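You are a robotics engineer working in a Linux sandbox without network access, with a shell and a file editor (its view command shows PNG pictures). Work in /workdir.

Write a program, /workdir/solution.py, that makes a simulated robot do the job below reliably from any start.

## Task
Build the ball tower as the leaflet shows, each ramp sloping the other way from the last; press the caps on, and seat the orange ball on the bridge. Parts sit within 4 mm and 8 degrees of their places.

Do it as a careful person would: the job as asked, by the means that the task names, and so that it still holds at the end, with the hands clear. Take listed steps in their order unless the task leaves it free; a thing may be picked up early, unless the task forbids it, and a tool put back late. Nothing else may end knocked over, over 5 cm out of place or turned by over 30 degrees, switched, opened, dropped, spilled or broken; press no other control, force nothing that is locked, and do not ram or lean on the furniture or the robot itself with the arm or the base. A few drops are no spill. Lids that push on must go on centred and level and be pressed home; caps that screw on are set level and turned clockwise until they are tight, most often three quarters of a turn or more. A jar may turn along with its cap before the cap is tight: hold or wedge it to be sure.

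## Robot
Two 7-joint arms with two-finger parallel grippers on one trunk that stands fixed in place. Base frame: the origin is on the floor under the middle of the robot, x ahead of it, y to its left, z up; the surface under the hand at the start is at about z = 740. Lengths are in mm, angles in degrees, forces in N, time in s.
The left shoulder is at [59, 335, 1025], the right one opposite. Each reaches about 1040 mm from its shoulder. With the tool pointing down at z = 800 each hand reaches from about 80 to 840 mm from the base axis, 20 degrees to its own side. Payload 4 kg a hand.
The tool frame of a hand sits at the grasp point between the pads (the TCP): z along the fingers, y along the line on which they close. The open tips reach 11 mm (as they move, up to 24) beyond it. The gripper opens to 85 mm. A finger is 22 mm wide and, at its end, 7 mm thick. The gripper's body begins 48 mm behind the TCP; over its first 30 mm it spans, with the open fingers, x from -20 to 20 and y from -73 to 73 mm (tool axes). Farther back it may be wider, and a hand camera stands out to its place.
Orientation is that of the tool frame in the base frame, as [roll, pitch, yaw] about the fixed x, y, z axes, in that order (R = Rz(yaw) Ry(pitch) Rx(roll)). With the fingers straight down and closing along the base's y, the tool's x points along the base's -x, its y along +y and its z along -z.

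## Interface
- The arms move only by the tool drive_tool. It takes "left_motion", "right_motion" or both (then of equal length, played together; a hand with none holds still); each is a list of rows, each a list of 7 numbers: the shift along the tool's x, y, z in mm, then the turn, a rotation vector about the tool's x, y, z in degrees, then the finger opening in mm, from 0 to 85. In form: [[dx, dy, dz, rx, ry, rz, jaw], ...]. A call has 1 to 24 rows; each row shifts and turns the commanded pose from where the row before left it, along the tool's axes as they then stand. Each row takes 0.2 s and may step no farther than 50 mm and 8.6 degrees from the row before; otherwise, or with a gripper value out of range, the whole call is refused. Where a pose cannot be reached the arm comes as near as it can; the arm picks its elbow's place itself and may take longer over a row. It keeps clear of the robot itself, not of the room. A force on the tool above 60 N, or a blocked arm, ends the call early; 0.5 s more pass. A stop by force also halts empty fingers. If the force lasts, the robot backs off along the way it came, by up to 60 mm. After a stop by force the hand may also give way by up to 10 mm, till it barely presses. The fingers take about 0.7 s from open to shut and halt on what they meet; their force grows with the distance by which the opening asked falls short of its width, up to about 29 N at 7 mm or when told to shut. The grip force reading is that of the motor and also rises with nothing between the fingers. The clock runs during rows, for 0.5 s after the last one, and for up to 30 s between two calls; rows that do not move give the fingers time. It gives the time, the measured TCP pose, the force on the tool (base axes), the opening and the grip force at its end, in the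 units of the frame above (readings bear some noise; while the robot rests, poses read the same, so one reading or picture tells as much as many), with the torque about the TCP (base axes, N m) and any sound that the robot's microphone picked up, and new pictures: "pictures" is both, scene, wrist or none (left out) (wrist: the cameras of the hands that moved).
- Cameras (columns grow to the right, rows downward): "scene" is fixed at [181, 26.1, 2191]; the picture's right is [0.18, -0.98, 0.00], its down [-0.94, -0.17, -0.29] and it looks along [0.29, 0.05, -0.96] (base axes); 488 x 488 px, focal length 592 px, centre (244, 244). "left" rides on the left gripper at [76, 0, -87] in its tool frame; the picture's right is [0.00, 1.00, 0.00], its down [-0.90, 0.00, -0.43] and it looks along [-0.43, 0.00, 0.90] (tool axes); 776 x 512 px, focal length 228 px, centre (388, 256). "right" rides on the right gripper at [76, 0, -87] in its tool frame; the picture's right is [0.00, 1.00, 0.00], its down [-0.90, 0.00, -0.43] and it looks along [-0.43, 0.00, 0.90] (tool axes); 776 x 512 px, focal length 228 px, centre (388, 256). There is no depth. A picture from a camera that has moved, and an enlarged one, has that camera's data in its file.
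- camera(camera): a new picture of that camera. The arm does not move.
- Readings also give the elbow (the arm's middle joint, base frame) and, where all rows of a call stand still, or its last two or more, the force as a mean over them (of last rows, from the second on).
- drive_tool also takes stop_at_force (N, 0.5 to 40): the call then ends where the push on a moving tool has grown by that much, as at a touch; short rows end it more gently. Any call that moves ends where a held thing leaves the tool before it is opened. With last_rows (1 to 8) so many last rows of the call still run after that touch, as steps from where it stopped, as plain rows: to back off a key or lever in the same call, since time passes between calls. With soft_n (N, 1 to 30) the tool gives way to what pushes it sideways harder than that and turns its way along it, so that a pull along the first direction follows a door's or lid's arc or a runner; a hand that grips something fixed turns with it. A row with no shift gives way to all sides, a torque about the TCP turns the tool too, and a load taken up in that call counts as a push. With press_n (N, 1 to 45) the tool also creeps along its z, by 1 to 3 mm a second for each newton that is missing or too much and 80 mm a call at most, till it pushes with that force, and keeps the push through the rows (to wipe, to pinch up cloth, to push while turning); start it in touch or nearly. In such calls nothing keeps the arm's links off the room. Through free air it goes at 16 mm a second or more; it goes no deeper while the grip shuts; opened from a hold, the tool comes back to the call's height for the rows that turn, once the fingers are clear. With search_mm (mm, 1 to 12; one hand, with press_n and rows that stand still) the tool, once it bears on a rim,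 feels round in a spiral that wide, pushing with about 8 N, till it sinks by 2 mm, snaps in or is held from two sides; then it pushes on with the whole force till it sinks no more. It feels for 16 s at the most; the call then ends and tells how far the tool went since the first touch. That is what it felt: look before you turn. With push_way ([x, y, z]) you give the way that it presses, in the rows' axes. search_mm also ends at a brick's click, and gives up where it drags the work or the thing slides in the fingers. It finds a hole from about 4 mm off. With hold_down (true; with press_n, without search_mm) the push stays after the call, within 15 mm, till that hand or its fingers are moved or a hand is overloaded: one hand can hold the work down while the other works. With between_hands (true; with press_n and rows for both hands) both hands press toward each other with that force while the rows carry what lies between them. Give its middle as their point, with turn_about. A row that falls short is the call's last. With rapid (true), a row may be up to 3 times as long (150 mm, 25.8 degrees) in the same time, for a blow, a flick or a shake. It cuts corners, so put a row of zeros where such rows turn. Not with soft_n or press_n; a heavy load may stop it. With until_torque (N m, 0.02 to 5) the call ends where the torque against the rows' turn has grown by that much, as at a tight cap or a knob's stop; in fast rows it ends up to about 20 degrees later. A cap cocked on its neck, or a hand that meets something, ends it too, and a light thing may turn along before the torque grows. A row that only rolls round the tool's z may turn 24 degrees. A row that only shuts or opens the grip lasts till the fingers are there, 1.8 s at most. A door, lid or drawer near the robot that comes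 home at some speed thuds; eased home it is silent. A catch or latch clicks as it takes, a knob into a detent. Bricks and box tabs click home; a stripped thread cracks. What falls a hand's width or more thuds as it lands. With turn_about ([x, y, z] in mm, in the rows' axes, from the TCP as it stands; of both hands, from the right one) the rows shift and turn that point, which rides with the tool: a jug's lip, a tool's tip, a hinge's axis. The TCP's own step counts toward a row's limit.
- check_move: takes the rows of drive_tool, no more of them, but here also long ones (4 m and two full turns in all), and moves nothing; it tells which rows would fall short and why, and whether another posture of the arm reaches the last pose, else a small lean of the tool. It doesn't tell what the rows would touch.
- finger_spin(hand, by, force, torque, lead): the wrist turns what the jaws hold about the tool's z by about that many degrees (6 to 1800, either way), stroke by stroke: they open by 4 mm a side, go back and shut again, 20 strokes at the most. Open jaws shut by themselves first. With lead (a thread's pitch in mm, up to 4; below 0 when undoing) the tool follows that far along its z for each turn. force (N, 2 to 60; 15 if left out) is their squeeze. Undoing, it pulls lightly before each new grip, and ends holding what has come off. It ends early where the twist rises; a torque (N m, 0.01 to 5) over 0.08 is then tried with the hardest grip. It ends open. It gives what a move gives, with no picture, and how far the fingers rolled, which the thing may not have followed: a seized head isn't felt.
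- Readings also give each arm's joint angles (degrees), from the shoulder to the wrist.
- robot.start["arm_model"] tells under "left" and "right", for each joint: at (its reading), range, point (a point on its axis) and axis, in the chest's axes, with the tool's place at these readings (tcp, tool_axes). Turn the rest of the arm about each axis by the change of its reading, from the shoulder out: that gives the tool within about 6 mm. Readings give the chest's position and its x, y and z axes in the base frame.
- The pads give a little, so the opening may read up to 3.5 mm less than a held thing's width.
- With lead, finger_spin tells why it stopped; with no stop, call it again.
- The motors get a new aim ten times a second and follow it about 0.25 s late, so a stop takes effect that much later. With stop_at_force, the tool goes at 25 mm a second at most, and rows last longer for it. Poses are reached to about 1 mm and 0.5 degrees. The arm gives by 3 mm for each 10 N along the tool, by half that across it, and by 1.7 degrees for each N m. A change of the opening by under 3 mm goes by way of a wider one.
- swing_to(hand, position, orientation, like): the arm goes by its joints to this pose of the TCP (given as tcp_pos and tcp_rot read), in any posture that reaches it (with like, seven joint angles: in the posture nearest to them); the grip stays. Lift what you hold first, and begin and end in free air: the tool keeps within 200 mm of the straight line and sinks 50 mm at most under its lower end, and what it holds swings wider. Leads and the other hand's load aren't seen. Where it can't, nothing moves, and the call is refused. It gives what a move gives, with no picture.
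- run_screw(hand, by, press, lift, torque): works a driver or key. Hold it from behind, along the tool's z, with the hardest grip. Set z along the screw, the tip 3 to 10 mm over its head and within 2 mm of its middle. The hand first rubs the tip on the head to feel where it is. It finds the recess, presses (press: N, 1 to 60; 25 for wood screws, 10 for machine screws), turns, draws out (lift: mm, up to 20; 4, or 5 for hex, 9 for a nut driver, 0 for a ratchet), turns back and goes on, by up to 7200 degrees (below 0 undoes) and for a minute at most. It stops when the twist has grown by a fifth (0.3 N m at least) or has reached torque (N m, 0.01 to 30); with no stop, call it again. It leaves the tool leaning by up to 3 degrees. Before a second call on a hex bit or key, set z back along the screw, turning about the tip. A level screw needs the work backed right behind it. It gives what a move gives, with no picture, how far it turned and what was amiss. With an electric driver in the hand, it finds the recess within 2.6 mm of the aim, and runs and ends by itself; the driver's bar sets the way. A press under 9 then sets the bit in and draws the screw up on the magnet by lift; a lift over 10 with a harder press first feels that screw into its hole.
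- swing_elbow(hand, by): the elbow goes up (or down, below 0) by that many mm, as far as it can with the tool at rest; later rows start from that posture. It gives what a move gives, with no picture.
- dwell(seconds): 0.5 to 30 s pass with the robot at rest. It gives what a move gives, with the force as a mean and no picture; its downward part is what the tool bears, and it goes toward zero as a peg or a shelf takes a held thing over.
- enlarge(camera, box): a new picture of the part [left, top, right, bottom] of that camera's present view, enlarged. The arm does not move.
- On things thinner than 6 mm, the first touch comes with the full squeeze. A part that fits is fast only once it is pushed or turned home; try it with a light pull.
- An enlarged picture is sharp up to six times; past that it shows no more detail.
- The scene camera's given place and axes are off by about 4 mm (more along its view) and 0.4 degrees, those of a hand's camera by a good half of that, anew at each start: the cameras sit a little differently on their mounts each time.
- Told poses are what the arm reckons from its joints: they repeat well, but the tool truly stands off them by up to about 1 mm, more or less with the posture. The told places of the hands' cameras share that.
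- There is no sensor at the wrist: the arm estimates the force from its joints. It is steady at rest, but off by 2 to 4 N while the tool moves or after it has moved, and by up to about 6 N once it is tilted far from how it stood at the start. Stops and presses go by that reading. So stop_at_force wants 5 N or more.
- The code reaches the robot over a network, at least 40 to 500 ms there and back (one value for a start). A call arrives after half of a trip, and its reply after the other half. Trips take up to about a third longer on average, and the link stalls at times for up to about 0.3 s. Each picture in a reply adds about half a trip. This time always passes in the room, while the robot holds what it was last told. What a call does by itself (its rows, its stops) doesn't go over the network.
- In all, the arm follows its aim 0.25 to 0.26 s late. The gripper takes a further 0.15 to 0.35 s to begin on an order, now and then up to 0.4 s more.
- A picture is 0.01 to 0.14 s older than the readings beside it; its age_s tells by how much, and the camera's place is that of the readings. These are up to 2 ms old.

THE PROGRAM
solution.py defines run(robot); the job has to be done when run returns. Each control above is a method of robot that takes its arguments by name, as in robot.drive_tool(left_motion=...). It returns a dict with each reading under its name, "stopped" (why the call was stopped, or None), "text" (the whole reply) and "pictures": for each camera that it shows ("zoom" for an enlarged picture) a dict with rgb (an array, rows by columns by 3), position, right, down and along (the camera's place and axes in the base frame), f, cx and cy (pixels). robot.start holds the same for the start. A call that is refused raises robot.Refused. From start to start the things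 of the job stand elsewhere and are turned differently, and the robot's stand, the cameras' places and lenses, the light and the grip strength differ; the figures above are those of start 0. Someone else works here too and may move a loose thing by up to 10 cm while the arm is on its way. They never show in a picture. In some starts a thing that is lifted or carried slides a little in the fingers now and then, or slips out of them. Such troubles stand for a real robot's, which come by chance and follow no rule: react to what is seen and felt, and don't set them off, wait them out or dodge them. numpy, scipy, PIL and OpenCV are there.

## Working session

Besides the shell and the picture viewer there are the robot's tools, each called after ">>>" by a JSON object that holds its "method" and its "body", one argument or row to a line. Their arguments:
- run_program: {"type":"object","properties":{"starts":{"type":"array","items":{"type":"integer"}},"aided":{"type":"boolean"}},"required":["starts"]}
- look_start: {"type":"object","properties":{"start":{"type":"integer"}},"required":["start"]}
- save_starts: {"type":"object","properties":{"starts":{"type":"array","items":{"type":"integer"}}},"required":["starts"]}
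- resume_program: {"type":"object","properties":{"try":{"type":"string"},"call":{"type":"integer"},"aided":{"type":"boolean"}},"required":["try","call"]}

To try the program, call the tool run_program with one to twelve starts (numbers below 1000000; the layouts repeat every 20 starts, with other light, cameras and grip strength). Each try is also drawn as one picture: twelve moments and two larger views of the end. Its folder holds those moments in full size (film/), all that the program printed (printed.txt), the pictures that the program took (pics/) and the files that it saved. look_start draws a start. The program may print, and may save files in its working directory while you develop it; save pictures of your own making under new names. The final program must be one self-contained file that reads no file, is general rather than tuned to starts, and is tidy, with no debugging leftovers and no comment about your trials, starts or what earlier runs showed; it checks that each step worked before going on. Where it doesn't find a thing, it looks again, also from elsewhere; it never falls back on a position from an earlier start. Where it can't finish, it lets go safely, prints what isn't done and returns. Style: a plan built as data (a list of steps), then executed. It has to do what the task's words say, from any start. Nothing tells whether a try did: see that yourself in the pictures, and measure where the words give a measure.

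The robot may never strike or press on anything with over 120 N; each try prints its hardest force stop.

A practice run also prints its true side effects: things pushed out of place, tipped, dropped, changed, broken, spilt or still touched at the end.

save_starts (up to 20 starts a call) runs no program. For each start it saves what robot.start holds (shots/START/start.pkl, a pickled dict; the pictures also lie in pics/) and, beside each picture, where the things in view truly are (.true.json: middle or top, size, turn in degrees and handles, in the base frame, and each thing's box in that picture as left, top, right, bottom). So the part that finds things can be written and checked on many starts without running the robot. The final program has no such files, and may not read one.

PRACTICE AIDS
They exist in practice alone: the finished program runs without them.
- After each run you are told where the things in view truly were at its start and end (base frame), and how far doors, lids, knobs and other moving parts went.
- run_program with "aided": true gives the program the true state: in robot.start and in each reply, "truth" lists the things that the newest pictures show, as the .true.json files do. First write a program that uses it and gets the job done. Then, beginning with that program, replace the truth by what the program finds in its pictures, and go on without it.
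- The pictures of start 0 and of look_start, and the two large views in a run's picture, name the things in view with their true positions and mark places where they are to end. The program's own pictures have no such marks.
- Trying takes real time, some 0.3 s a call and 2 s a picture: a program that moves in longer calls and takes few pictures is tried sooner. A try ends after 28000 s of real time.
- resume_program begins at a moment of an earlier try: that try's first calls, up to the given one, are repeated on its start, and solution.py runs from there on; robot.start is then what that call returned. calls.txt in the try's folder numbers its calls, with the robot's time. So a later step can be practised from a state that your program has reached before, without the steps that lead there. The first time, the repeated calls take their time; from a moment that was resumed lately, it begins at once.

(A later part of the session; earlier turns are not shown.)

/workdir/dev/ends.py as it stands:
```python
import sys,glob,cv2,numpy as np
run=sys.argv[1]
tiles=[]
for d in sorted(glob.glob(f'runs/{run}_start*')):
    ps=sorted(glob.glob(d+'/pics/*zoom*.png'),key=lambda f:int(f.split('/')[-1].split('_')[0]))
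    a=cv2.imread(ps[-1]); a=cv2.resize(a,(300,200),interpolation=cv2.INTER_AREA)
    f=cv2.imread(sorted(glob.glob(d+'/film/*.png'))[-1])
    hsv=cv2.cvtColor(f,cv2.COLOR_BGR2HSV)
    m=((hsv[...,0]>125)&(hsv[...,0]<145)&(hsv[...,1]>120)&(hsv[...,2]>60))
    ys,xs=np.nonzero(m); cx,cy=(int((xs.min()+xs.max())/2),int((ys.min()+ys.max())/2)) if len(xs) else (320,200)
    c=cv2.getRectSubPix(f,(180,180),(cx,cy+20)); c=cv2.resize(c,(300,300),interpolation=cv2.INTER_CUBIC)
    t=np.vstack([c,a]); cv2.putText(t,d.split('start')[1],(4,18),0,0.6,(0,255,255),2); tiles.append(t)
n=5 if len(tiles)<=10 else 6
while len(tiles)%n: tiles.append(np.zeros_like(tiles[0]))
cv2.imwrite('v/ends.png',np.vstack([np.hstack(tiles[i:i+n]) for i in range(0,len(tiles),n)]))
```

>>> {"method": "run_program", "body": {
  "starts": [632182,643205,654228,665251,676274,687296,698317,709339]
}}

```text
start 632182: the program ran to its end; ended at 893 s after 405 calls; force stops 0; side effects: none; picture: runs/045_start632182/film.png
truly, at the start (base frame, mm): tower base middle [449.0, 59.0, 755.0], turned -2.0 degrees; run-out middle [646.0, -250.0, 754.0], turned -76.0 degrees; catch pad middle [705.0, -123.0, 749.0], turned -155.0 degrees; yellow pillar middle [516.0, -505.0, 764.0], turned -135.0 degrees; yellow pillar middle [702.0, -363.0, 764.0], turned -53.0 degrees; tower ramp middle [445.0, 312.0, 759.0], turned -114.0 degrees; blue pillar middle [363.0, -63.0, 760.0], turned 127.0 degrees; red pillar middle [665.0, -492.0, 753.0], turned -174.0 degrees; tower ramp middle [512.0, -276.0, 759.0], turned -93.0 degrees; blue pillar middle [633.0, -111.0, 760.0], turned -171.0 degrees; red pillar middle [293.0, -221.0, 753.0], turned 90.0 degrees; tower ramp middle [571.0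, 302.0, 759.0], turned -86.0 degrees; blue pillar middle [716.0, -229.0, 760.0], turned -117.0 degrees; red pillar middle [635.0, 46.0, 753.0], turned 63.0 degrees; tower ramp middle [577.0, -180.0, 759.0], turned 87.0 degrees; blue pillar middle [333.0, -292.0, 760.0], turned -34.0 degrees
truly, at the end (base frame, mm): tower base middle [449.0, 59.0, 755.0], turned -2.0 degrees; run-out middle [412.0, 82.0, 774.0], turned 146.0 degrees; catch pad middle [487.0, 31.0, 769.0], turned -34.0 degrees; yellow pillar middle [566.0, 100.0, 784.0], turned -122.0 degrees; yellow pillar middle [336.0, 108.0, 784.0], turned -54.0 degrees; tower ramp middle [451.0, 105.0, 948.0], turned 177.0 degrees; blue pillar middle [336.0, 109.0, 832.0], turned 125.0 degrees; red pillar middle [336.0, 110.0, 970.0], turned -173.0 degrees; tower ramp middle [451.0, 105.0, 861.0], turned 178.0 degrees; blue pillar middle [567.0, 100.0, 875.0], turned -175.0 degrees; red pillar middle [566.0, 100.0, 926.0], turned 133.0 degrees; tower ramp middle [451.0, 105.0, 817.0], turned -2.0 degrees; blue pillar middle [336.0, 110.0, 919.0], turned -104.0 degrees; red pillar middle [566.0, 100.0, 839.0], turned 96.0 degrees; tower ramp middle [451.0, 105.0, 904.0], turned -2.0 degrees; blue pillar middle [566.0, 100.0, 963.0], turned -37.0 degrees
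Setback: the left arm stopped: stopped in row 1 (left hand): the held thing left the tool; the commanded pose is now the measured one.
The tower stands, with its caps on and the ball on the bridge.

start 643205: the program ran to its end; ended at 807 s after 382 calls; force stops 0; side effects: none; picture: runs/045_start643205/film.png
truly, at the start (base frame, mm): tower base middle [557.0, 15.0, 755.0], turned -90.0 degrees; run-out middle [686.0, -23.0, 754.0], turned 89.0 degrees; catch pad middle [869.0, -323.0, 749.0], turned -86.0 degrees; yellow pillar middle [436.0, 71.0, 764.0], turned -125.0 degrees; yellow pillar middle [730.0, -319.0, 764.0], turned 64.0 degrees; tower ramp middle [515.0, 359.0, 759.0], turned -91.0 degrees; blue pillar middle [357.0, -223.0, 760.0], turned -87.0 degrees; red pillar middle [458.0, -485.0, 753.0], turned 170.0 degrees; tower ramp middle [482.0, -307.0, 759.0], turned -93.0 degrees; blue pillar middle [722.0, -157.0, 760.0], turned 141.0 degrees; red pillar middle [596.0, -515.0, 753.0], turned 52.0 degrees; tower ramp middle [581.0, 318.0, 759.0], turned -88.0 degrees; blue pillar middle [747.0, -243.0, 760.0], turned 50.0 degrees; red pillar middle [790.0, -328.0, 753.0], turned -22.0 degrees; tower ramp middle [619.0, -309.0, 759.0], turned 120.0 degrees; blue pillar middle [647.0, -505.0, 760.0], turned 163.0 degrees
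truly, at the end (base frame, mm): tower base middle [557.0, 15.0, 755.0], turned -90.0 degrees; run-out middle [578.0, 53.0, 774.0], turned 58.0 degrees; catch pad middle [530.0, -23.0, 769.0], turned -122.0 degrees; yellow pillar middle [602.0, 130.0, 784.0], turned -140.0 degrees; yellow pillar middle [603.0, -100.0, 784.0], turned 63.0 degrees; tower ramp middle [603.0, 16.0, 904.0], turned -90.0 degrees; blue pillar middle [603.0, 131.0, 832.0], turned -87.0 degrees; red pillar middle [602.0, -99.0, 926.0], turned -176.0 degrees; tower ramp middle [602.0, 16.0, 948.0], turned 90.0 degrees; blue pillar middle [602.0, 131.0, 919.0], turned 140.0 degrees; red pillar middle [603.0, -99.0, 839.0], turned 52.0 degrees; tower ramp middle [603.0, 16.0, 817.0], turned -90.0 degrees; blue pillar middle [603.0, -99.0, 963.0], turned 50.0 degrees; red pillar middle [603.0, 131.0, 882.0], turned -7.0 degrees; tower ramp middle [603.0, 16.0, 861.0], turned 90.0 degrees; blue pillar middle [603.0, -99.0, 875.0], turned 163.0 degrees
The tower stands, with its caps on and the ball on the bridge.

start 654228: the program ran to its end; ended at 860 s after 398 calls; force stops 0; side effects: none; picture: runs/045_start654228/film.png
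truly, at the start (base frame, mm): tower base middle [497.0, 48.0, 755.0], turned 179.0 degrees; run-out middle [709.0, 55.0, 754.0], turned -92.0 degrees; catch pad middle [703.0, -58.0, 749.0], turned -21.0 degrees; yellow pillar middle [635.0, -152.0, 764.0], turned -66.0 degrees; yellow pillar middle [599.0, -98.0, 764.0], turned -26.0 degrees; tower ramp middle [391.0, 271.0, 759.0], turned 15.0 degrees; blue pillar middle [477.0, -329.0, 760.0], turned -112.0 degrees; red pillar middle [715.0, -193.0, 753.0], turned -101.0 degrees; tower ramp middle [551.0, -491.0, 759.0], turned -175.0 degrees; blue pillar middle [669.0, -412.0, 760.0], turned -91.0 degrees; red pillar middle [770.0, -528.0, 753.0], turned 85.0 degrees; tower ramp middle [579.0, 365.0, 759.0], turned -88.0 degrees; blue pillar middle [667.0, -221.0, 760.0], turned 18.0 degrees; red pillar middle [386.0, -200.0, 753.0], turned -148.0 degrees; tower ramp middle [568.0, -307.0, 759.0], turned 82.0 degrees; blue pillar middle [688.0, -350.0, 760.0], turned 87.0 degrees
truly, at the end (base frame, mm): tower base middle [497.0, 48.0, 755.0], turned 179.0 degrees; run-out middle [535.0, 27.0, 774.0], turned -33.0 degrees; catch pad middle [460.0, 75.0, 769.0], turned 147.0 degrees; yellow pillar middle [611.0, 1.0, 784.0], turned -66.0 degrees; yellow pillar middle [382.0, 5.0, 784.0], turned -28.0 degrees; tower ramp middle [497.0, 2.0, 948.0], turned -1.0 degrees; blue pillar middle [382.0, 4.0, 963.0], turned -113.0 degrees; red pillar middle [612.0, 1.0, 882.0], turned -102.0 degrees; tower ramp middle [497.0, 3.0, 817.0], turned 179.0 degrees; blue pillar middle [612.0, 1.0, 919.0], turned -92.0 degrees; red pillar middle [612.0, 1.0, 970.0], turned 129.0 degrees; tower ramp middle [497.0, 2.0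, 904.0], turned 179.0 degrees; blue pillar middle [612.0, 1.0, 832.0], turned 28.0 degrees; red pillar middle [382.0, 4.0, 839.0], turned -119.0 degrees; tower ramp middle [497.0, 2.0, 861.0], turned -1.0 degrees; blue pillar middle [382.0, 4.0, 875.0], turned 101.0 degrees
Setback: the blue pillar is not where it was.
The tower stands, with its caps on and the ball on the bridge.

start 665251: the program ran to its end; ended at 945 s after 426 calls; force stops 0; side effects: none; picture: runs/045_start665251/film.png
truly, at the start (base frame, mm): tower base middle [595.0, 187.0, 755.0], turned -91.0 degrees; run-out middle [451.0, 226.0, 754.0], turned -90.0 degrees; catch pad middle [735.0, 73.0, 749.0], turned 178.0 degrees; yellow pillar middle [696.0, -155.0, 764.0], turned 70.0 degrees; yellow pillar middle [677.0, -22.0, 764.0], turned 38.0 degrees; tower ramp middle [399.0, 450.0, 759.0], turned 21.0 degrees; blue pillar middle [748.0, -280.0, 760.0], turned 78.0 degrees; red pillar middle [677.0, -232.0, 753.0], turned -145.0 degrees; tower ramp middle [532.0, -192.0, 759.0], turned -86.0 degrees; blue pillar middle [891.0, -261.0, 760.0], turned 7.0 degrees; red pillar middle [401.0, -112.0, 753.0], turned -114.0 degrees; tower ramp middle [588.0, 482.0, 759.0], turned -83.0 degrees; blue pillar middle [764.0, 161.0, 760.0], turned 71.0 degrees; red pillar middle [382.0, 46.0, 753.0], turned 41.0 degrees; tower ramp middle [620.0, -180.0, 759.0], turned 87.0 degrees; blue pillar middle [744.0, -151.0, 760.0], turned 173.0 degrees
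truly, at the end (base frame, mm): tower base middle [560.0, 142.0, 755.0], turned -92.0 degrees; run-out middle [582.0, 180.0, 774.0], turned 55.0 degrees; catch pad middle [530.0, 106.0, 769.0], turned -125.0 degrees; yellow pillar middle [600.0, 25.0, 784.0], turned 67.0 degrees; yellow pillar middle [610.0, 255.0, 784.0], turned 113.0 degrees; tower ramp middle [605.0, 139.0, 948.0], turned 87.0 degrees; blue pillar middle [599.0, 24.0, 963.0], turned 90.0 degrees; red pillar middle [599.0, 24.0, 926.0], turned -133.0 degrees; tower ramp middle [605.0, 139.0, 904.0], turned -93.0 degrees; blue pillar middle [610.0, 254.0, 919.0], turned 33.0 degrees; red pillar middle [599.0, 25.0, 839.0], turned -130.0 degrees; tower ramp middle [605.0, 140.0, 817.0], turned -93.0 degrees; blue pillar middle [610.0, 254.0, 832.0], turned 67.0 degrees; red pillar middle [610.0, 254.0, 882.0], turned 37.0 degrees; tower ramp middle [605.0, 139.0, 861.0], turned 87.0 degrees; blue pillar middle [599.0, 24.0, 875.0], turned 171.0 degrees
Setback: the seat of the catch pad is not where it was.
The tower stands, with its caps on and the ball on the bridge.

start 676274: the program ran to its end; ended at 698 s after 338 calls; force stops 0; side effects: none; picture: runs/045_start676274/film.png
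truly, at the start (base frame, mm): tower base middle [490.0, -95.0, 755.0], turned -170.0 degrees; run-out middle [697.0, -34.0, 754.0], turned 90.0 degrees; catch pad middle [716.0, -195.0, 749.0], turned -80.0 degrees; yellow pillar middle [517.0, -268.0, 764.0], turned 147.0 degrees; yellow pillar middle [704.0, -462.0, 764.0], turned -40.0 degrees; tower ramp middle [371.0, 185.0, 759.0], turned -84.0 degrees; blue pillar middle [733.0, -319.0, 760.0], turned -86.0 degrees; red pillar middle [671.0, -396.0, 753.0], turned 104.0 degrees; tower ramp middle [381.0, -408.0, 759.0], turned -78.0 degrees; blue pillar middle [769.0, -503.0, 760.0], turned 122.0 degrees; red pillar middle [672.0, -324.0, 753.0], turned 45.0 degrees; tower ramp middle [498.0, 259.0, 759.0], turned -105.0 degrees; blue pillar middle [593.0, -229.0, 760.0], turned -20.0 degrees; red pillar middle [610.0, -275.0, 753.0], turned 110.0 degrees; tower ramp middle [579.0, -447.0, 759.0], turned 88.0 degrees; blue pillar middle [521.0, -356.0, 760.0], turned 35.0 degrees
truly, at the end (base frame, mm): tower base middle [490.0, -95.0, 755.0], turned -170.0 degrees; run-out middle [531.0, -108.0, 774.0], turned -22.0 degrees; catch pad middle [448.0, -74.0, 769.0], turned 158.0 degrees; yellow pillar middle [611.0, -120.0, 784.0], turned 141.0 degrees; yellow pillar middle [385.0, -159.0, 784.0], turned -30.0 degrees; tower ramp middle [498.0, -139.0, 817.0], turned -170.0 degrees; blue pillar middle [612.0, -121.0, 919.0], turned -63.0 degrees; red pillar middle [385.0, -159.0, 926.0], turned 112.0 degrees; tower ramp middle [499.0, -140.0, 948.0], turned 9.0 degrees; blue pillar middle [385.0, -159.0, 963.0], turned 132.0 degrees; red pillar middle [612.0, -121.0, 882.0], turned 40.0 degrees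; tower ramp middle [499.0, -140.0, 904.0], turned -171.0 degrees; blue pillar middle [611.0, -120.0, 832.0], turned -25.0 degrees; red pillar middle [385.0, -159.0, 839.0], turned 105.0 degrees; tower ramp middle [498.0, -140.0, 861.0], turned 10.0 degrees; blue pillar middle [385.0, -159.0, 875.0], turned 44.0 degrees
The tower stands, with its caps on and the ball on the bridge.

start 687296: the program ran to its end; ended at 891 s after 363 calls; force stops 0; side effects: none; picture: runs/045_start687296/film.png
truly, at the start (base frame, mm): tower base middle [435.0, 68.0, 755.0], turned 162.0 degrees; run-out middle [679.0, 163.0, 754.0], turned -58.0 degrees; catch pad middle [708.0, 51.0, 749.0], turned -81.0 degrees; yellow pillar middle [361.0, -229.0, 764.0], turned 78.0 degrees; yellow pillar middle [641.0, 39.0, 764.0], turned 121.0 degrees; tower ramp middle [394.0, 351.0, 759.0], turned 34.0 degrees; blue pillar middle [685.0, -129.0, 760.0], turned 61.0 degrees; red pillar middle [729.0, -24.0, 753.0], turned -167.0 degrees; tower ramp middle [513.0, -224.0, 759.0], turned -94.0 degrees; blue pillar middle [701.0, -330.0, 760.0], turned 0.0 degrees; red pillar middle [457.0, -102.0, 753.0], turned -66.0 degrees; tower ramp middle [550.0, 406.0, 759.0], turned -87.0 degrees; blue pillar middle [717.0, -372.0, 760.0], turned -80.0 degrees; red pillar middle [744.0, -222.0, 753.0], turned 26.0 degrees; tower ramp middle [605.0, -199.0, 759.0], turned 86.0 degrees; blue pillar middle [671.0, -245.0, 760.0], turned 32.0 degrees
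truly, at the end (base frame, mm): tower base middle [435.0, 68.0, 755.0], turned 162.0 degrees; run-out middle [465.0, 37.0, 774.0], turned -50.0 degrees; catch pad middle [407.0, 106.0, 769.0], turned 130.0 degrees; yellow pillar middle [531.0, -10.0, 784.0], turned 75.0 degrees; yellow pillar middle [312.0, 60.0, 784.0], turned 117.0 degrees; tower ramp middle [422.0, 24.0, 948.0], turned -18.0 degrees; blue pillar middle [531.0, -10.0, 919.0], turned 59.0 degrees; red pillar middle [532.0, -10.0, 970.0], turned 160.0 degrees; tower ramp middle [422.0, 24.0, 904.0], turned 162.0 degrees; blue pillar middle [312.0, 59.0, 875.0], turned 12.0 degrees; red pillar middle [312.0, 60.0, 839.0], turned -52.0 degrees; tower ramp middle [421.0, 25.0, 817.0], turned 162.0 degrees; blue pillar middle [313.0, 59.0, 963.0], turned -69.0 degrees; red pillar middle [532.0, -10.0, 882.0], turned 22.0 degrees; tower ramp middle [422.0, 25.0, 861.0], turned -18.0 degrees; blue pillar middle [531.0, -10.0, 832.0], turned 29.0 degrees
The tower stands, with its caps on and the ball on the bridge.

start 698317: the program ran to its end; ended at 1017 s after 433 calls; force stops 0; side effects: none; picture: runs/045_start698317/film.png
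truly, at the start (base frame, mm): tower base middle [464.0, 96.0, 755.0], turned -144.0 degrees; run-out middle [711.0, 194.0, 754.0], turned 110.0 degrees; catch pad middle [707.0, -28.0, 749.0], turned 133.0 degrees; yellow pillar middle [378.0, -203.0, 764.0], turned -26.0 degrees; yellow pillar middle [871.0, -183.0, 764.0], turned 129.0 degrees; tower ramp middle [376.0, 364.0, 759.0], turned 154.0 degrees; blue pillar middle [870.0, -287.0, 760.0], turned 0.0 degrees; red pillar middle [695.0, 87.0, 753.0], turned -56.0 degrees; tower ramp middle [502.0, -200.0, 759.0], turned -90.0 degrees; blue pillar middle [723.0, -149.0, 760.0], turned 161.0 degrees; red pillar middle [686.0, -104.0, 753.0], turned 104.0 degrees; tower ramp middle [557.0, 512.0, 759.0], turned -94.0 degrees; blue pillar middle [647.0, -238.0, 760.0], turned 153.0 degrees; red pillar middle [618.0, -438.0, 753.0], turned -159.0 degrees; tower ramp middle [579.0, -201.0, 759.0], turned 90.0 degrees; blue pillar middle [679.0, -307.0, 760.0], turned -153.0 degrees
truly, at the end (base frame, mm): tower base middle [464.0, 96.0, 755.0], turned -144.0 degrees; run-out middle [506.0, 102.0, 774.0], turned 4.0 degrees; catch pad middle [417.0, 96.0, 769.0], turned -176.0 degrees; yellow pillar middle [584.0, 127.0, 784.0], turned 11.0 degrees; yellow pillar middle [398.0, -8.0, 784.0], turned 117.0 degrees; tower ramp middle [490.0, 60.0, 948.0], turned 36.0 degrees; blue pillar middle [398.0, -8.0, 963.0], turned 7.0 degrees; red pillar middle [397.0, -8.0, 926.0], turned -65.0 degrees; tower ramp middle [491.0, 60.0, 817.0], turned -144.0 degrees; blue pillar middle [583.0, 128.0, 832.0], turned -148.0 degrees; red pillar middle [583.0, 128.0, 882.0], turned 111.0 degrees; tower ramp middle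 [490.0, 59.0, 904.0], turned -144.0 degrees; blue pillar middle [398.0, -9.0, 875.0], turned 160.0 degrees; red pillar middle [583.0, 128.0, 970.0], turned -64.0 degrees; tower ramp middle [491.0, 60.0, 861.0], turned 36.0 degrees; blue pillar middle [583.0, 127.0, 919.0], turned -147.0 degrees
Setback: the right arm stopped: stopped in row 1 (right hand): the held thing left the tool; the commanded pose is now the measured one.
The tower stands, with its caps on and the ball on the bridge.

start 709339: the program ran to its end; ended at 793 s after 358 calls; force stops 0; side effects: none; picture: runs/045_start709339/film.png
truly, at the start (base frame, mm): tower base middle [396.0, 217.0, 755.0], turned -30.0 degrees; run-out middle [685.0, 259.0, 754.0], turned 54.0 degrees; catch pad middle [691.0, 44.0, 749.0], turned 75.0 degrees; yellow pillar middle [628.0, -162.0, 764.0], turned -1.0 degrees; yellow pillar middle [321.0, -188.0, 764.0], turned -11.0 degrees; tower ramp middle [518.0, 572.0, 759.0], turned -91.0 degrees; blue pillar middle [402.0, -152.0, 760.0], turned -112.0 degrees; red pillar middle [653.0, 117.0, 753.0], turned -100.0 degrees; tower ramp middle [520.0, -125.0, 759.0], turned -93.0 degrees; blue pillar middle [686.0, -42.0, 760.0], turned 33.0 degrees; red pillar middle [573.0, -265.0, 753.0], turned -158.0 degrees; tower ramp middle [641.0, 518.0, 759.0], turned -66.0 degrees; blue pillar middle [604.0, 103.0, 760.0], turned 102.0 degrees; red pillar middle [696.0, -191.0, 753.0], turned -148.0 degrees; tower ramp middle [572.0, -100.0, 759.0], turned 90.0 degrees; blue pillar middle [765.0, -126.0, 760.0], turned -110.0 degrees
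truly, at the end (base frame, mm): tower base middle [396.0, 217.0, 755.0], turned -30.0 degrees; run-out middle [374.0, 253.0, 774.0], turned 118.0 degrees; catch pad middle [416.0, 174.0, 769.0], turned -62.0 degrees; yellow pillar middle [319.0, 313.0, 784.0], turned 60.0 degrees; yellow pillar middle [518.0, 199.0, 784.0], turned -11.0 degrees; tower ramp middle [419.0, 257.0, 948.0], turned 150.0 degrees; blue pillar middle [518.0, 200.0, 875.0], turned -110.0 degrees; red pillar middle [518.0, 199.0, 839.0], turned -101.0 degrees; tower ramp middle [418.0, 256.0, 817.0], turned -30.0 degrees; blue pillar middle [319.0, 313.0, 919.0], turned 48.0 degrees; red pillar middle [319.0, 313.0, 970.0], turned -143.0 degrees; tower ramp middle [418.0, 257.0, 904.0], turned -30.0 degrees; blue pillar middle [319.0, 314.0, 832.0], turned 103.0 degrees; red pillar middle [518.0, 200.0, 926.0], turned -131.0 degrees; tower ramp middle [418.0, 257.0, 861.0], turned 150.0 degrees; blue pillar middle [519.0, 200.0, 963.0], turned -95.0 degrees
The tower stands, with its caps on and the ball on the bridge.
```

```bash
cd /workdir; python3 dev/ends.py 045; cmp solution.py /tmp/solution_final3.py && cmp solution.py runs/045_start709339/solution.py && echo "same file"; cat runs/044_*/printed.txt runs/045_*/printed.txt | sed -E 's/the (left|right) arm stopped: .*held thing left.*/held thing left the tool/' | sort | uniq -c
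```

```text
same file
      6 Setback: held thing left the tool
      2 Setback: the blue pillar is not where it was.
      1 Setback: the fingers did not get hold of the cap.
      1 Setback: the ramp is not where it was.
      1 Setback: the red pillar is not where it was.
      2 Setback: the seat of the catch pad is not where it was.
     20 The tower stands, with its caps on and the ball on the bridge.
```

View /workdir/v/ends.png

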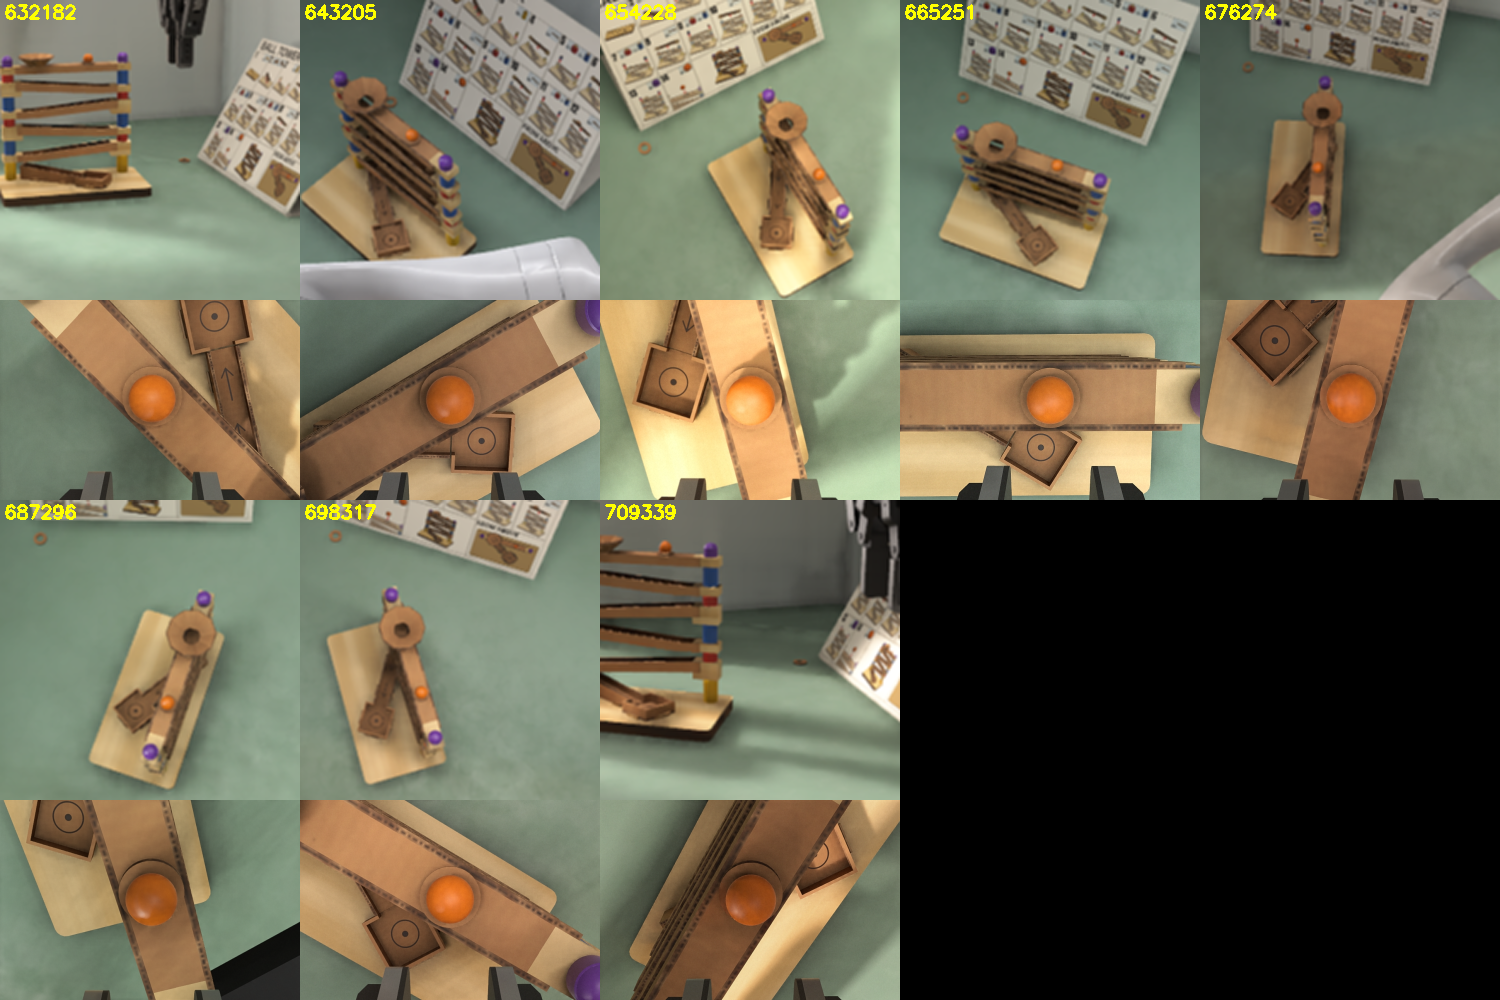

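View /workdir/runs/045_start665251/film.png

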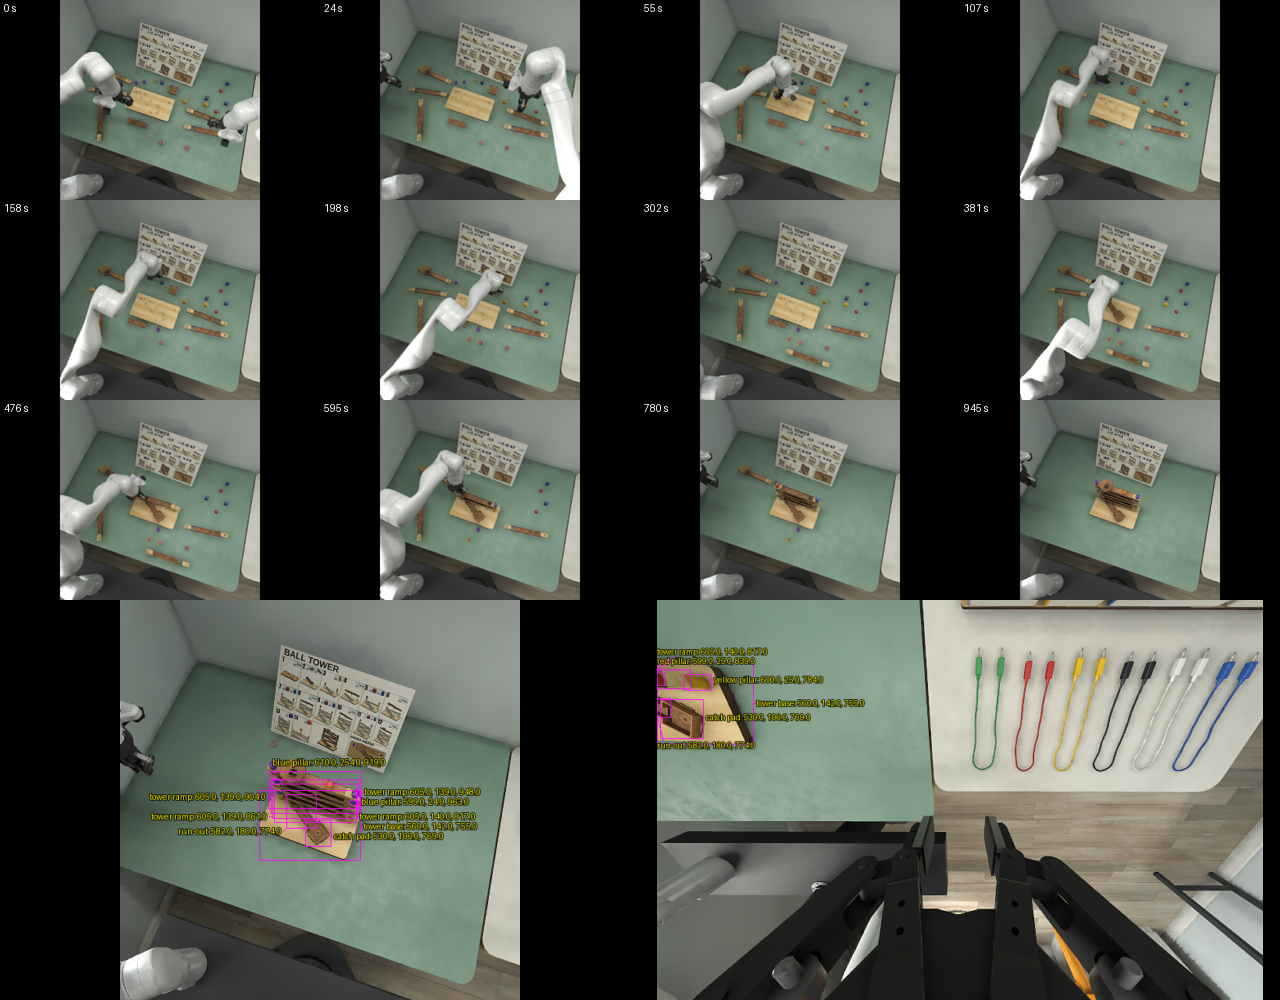

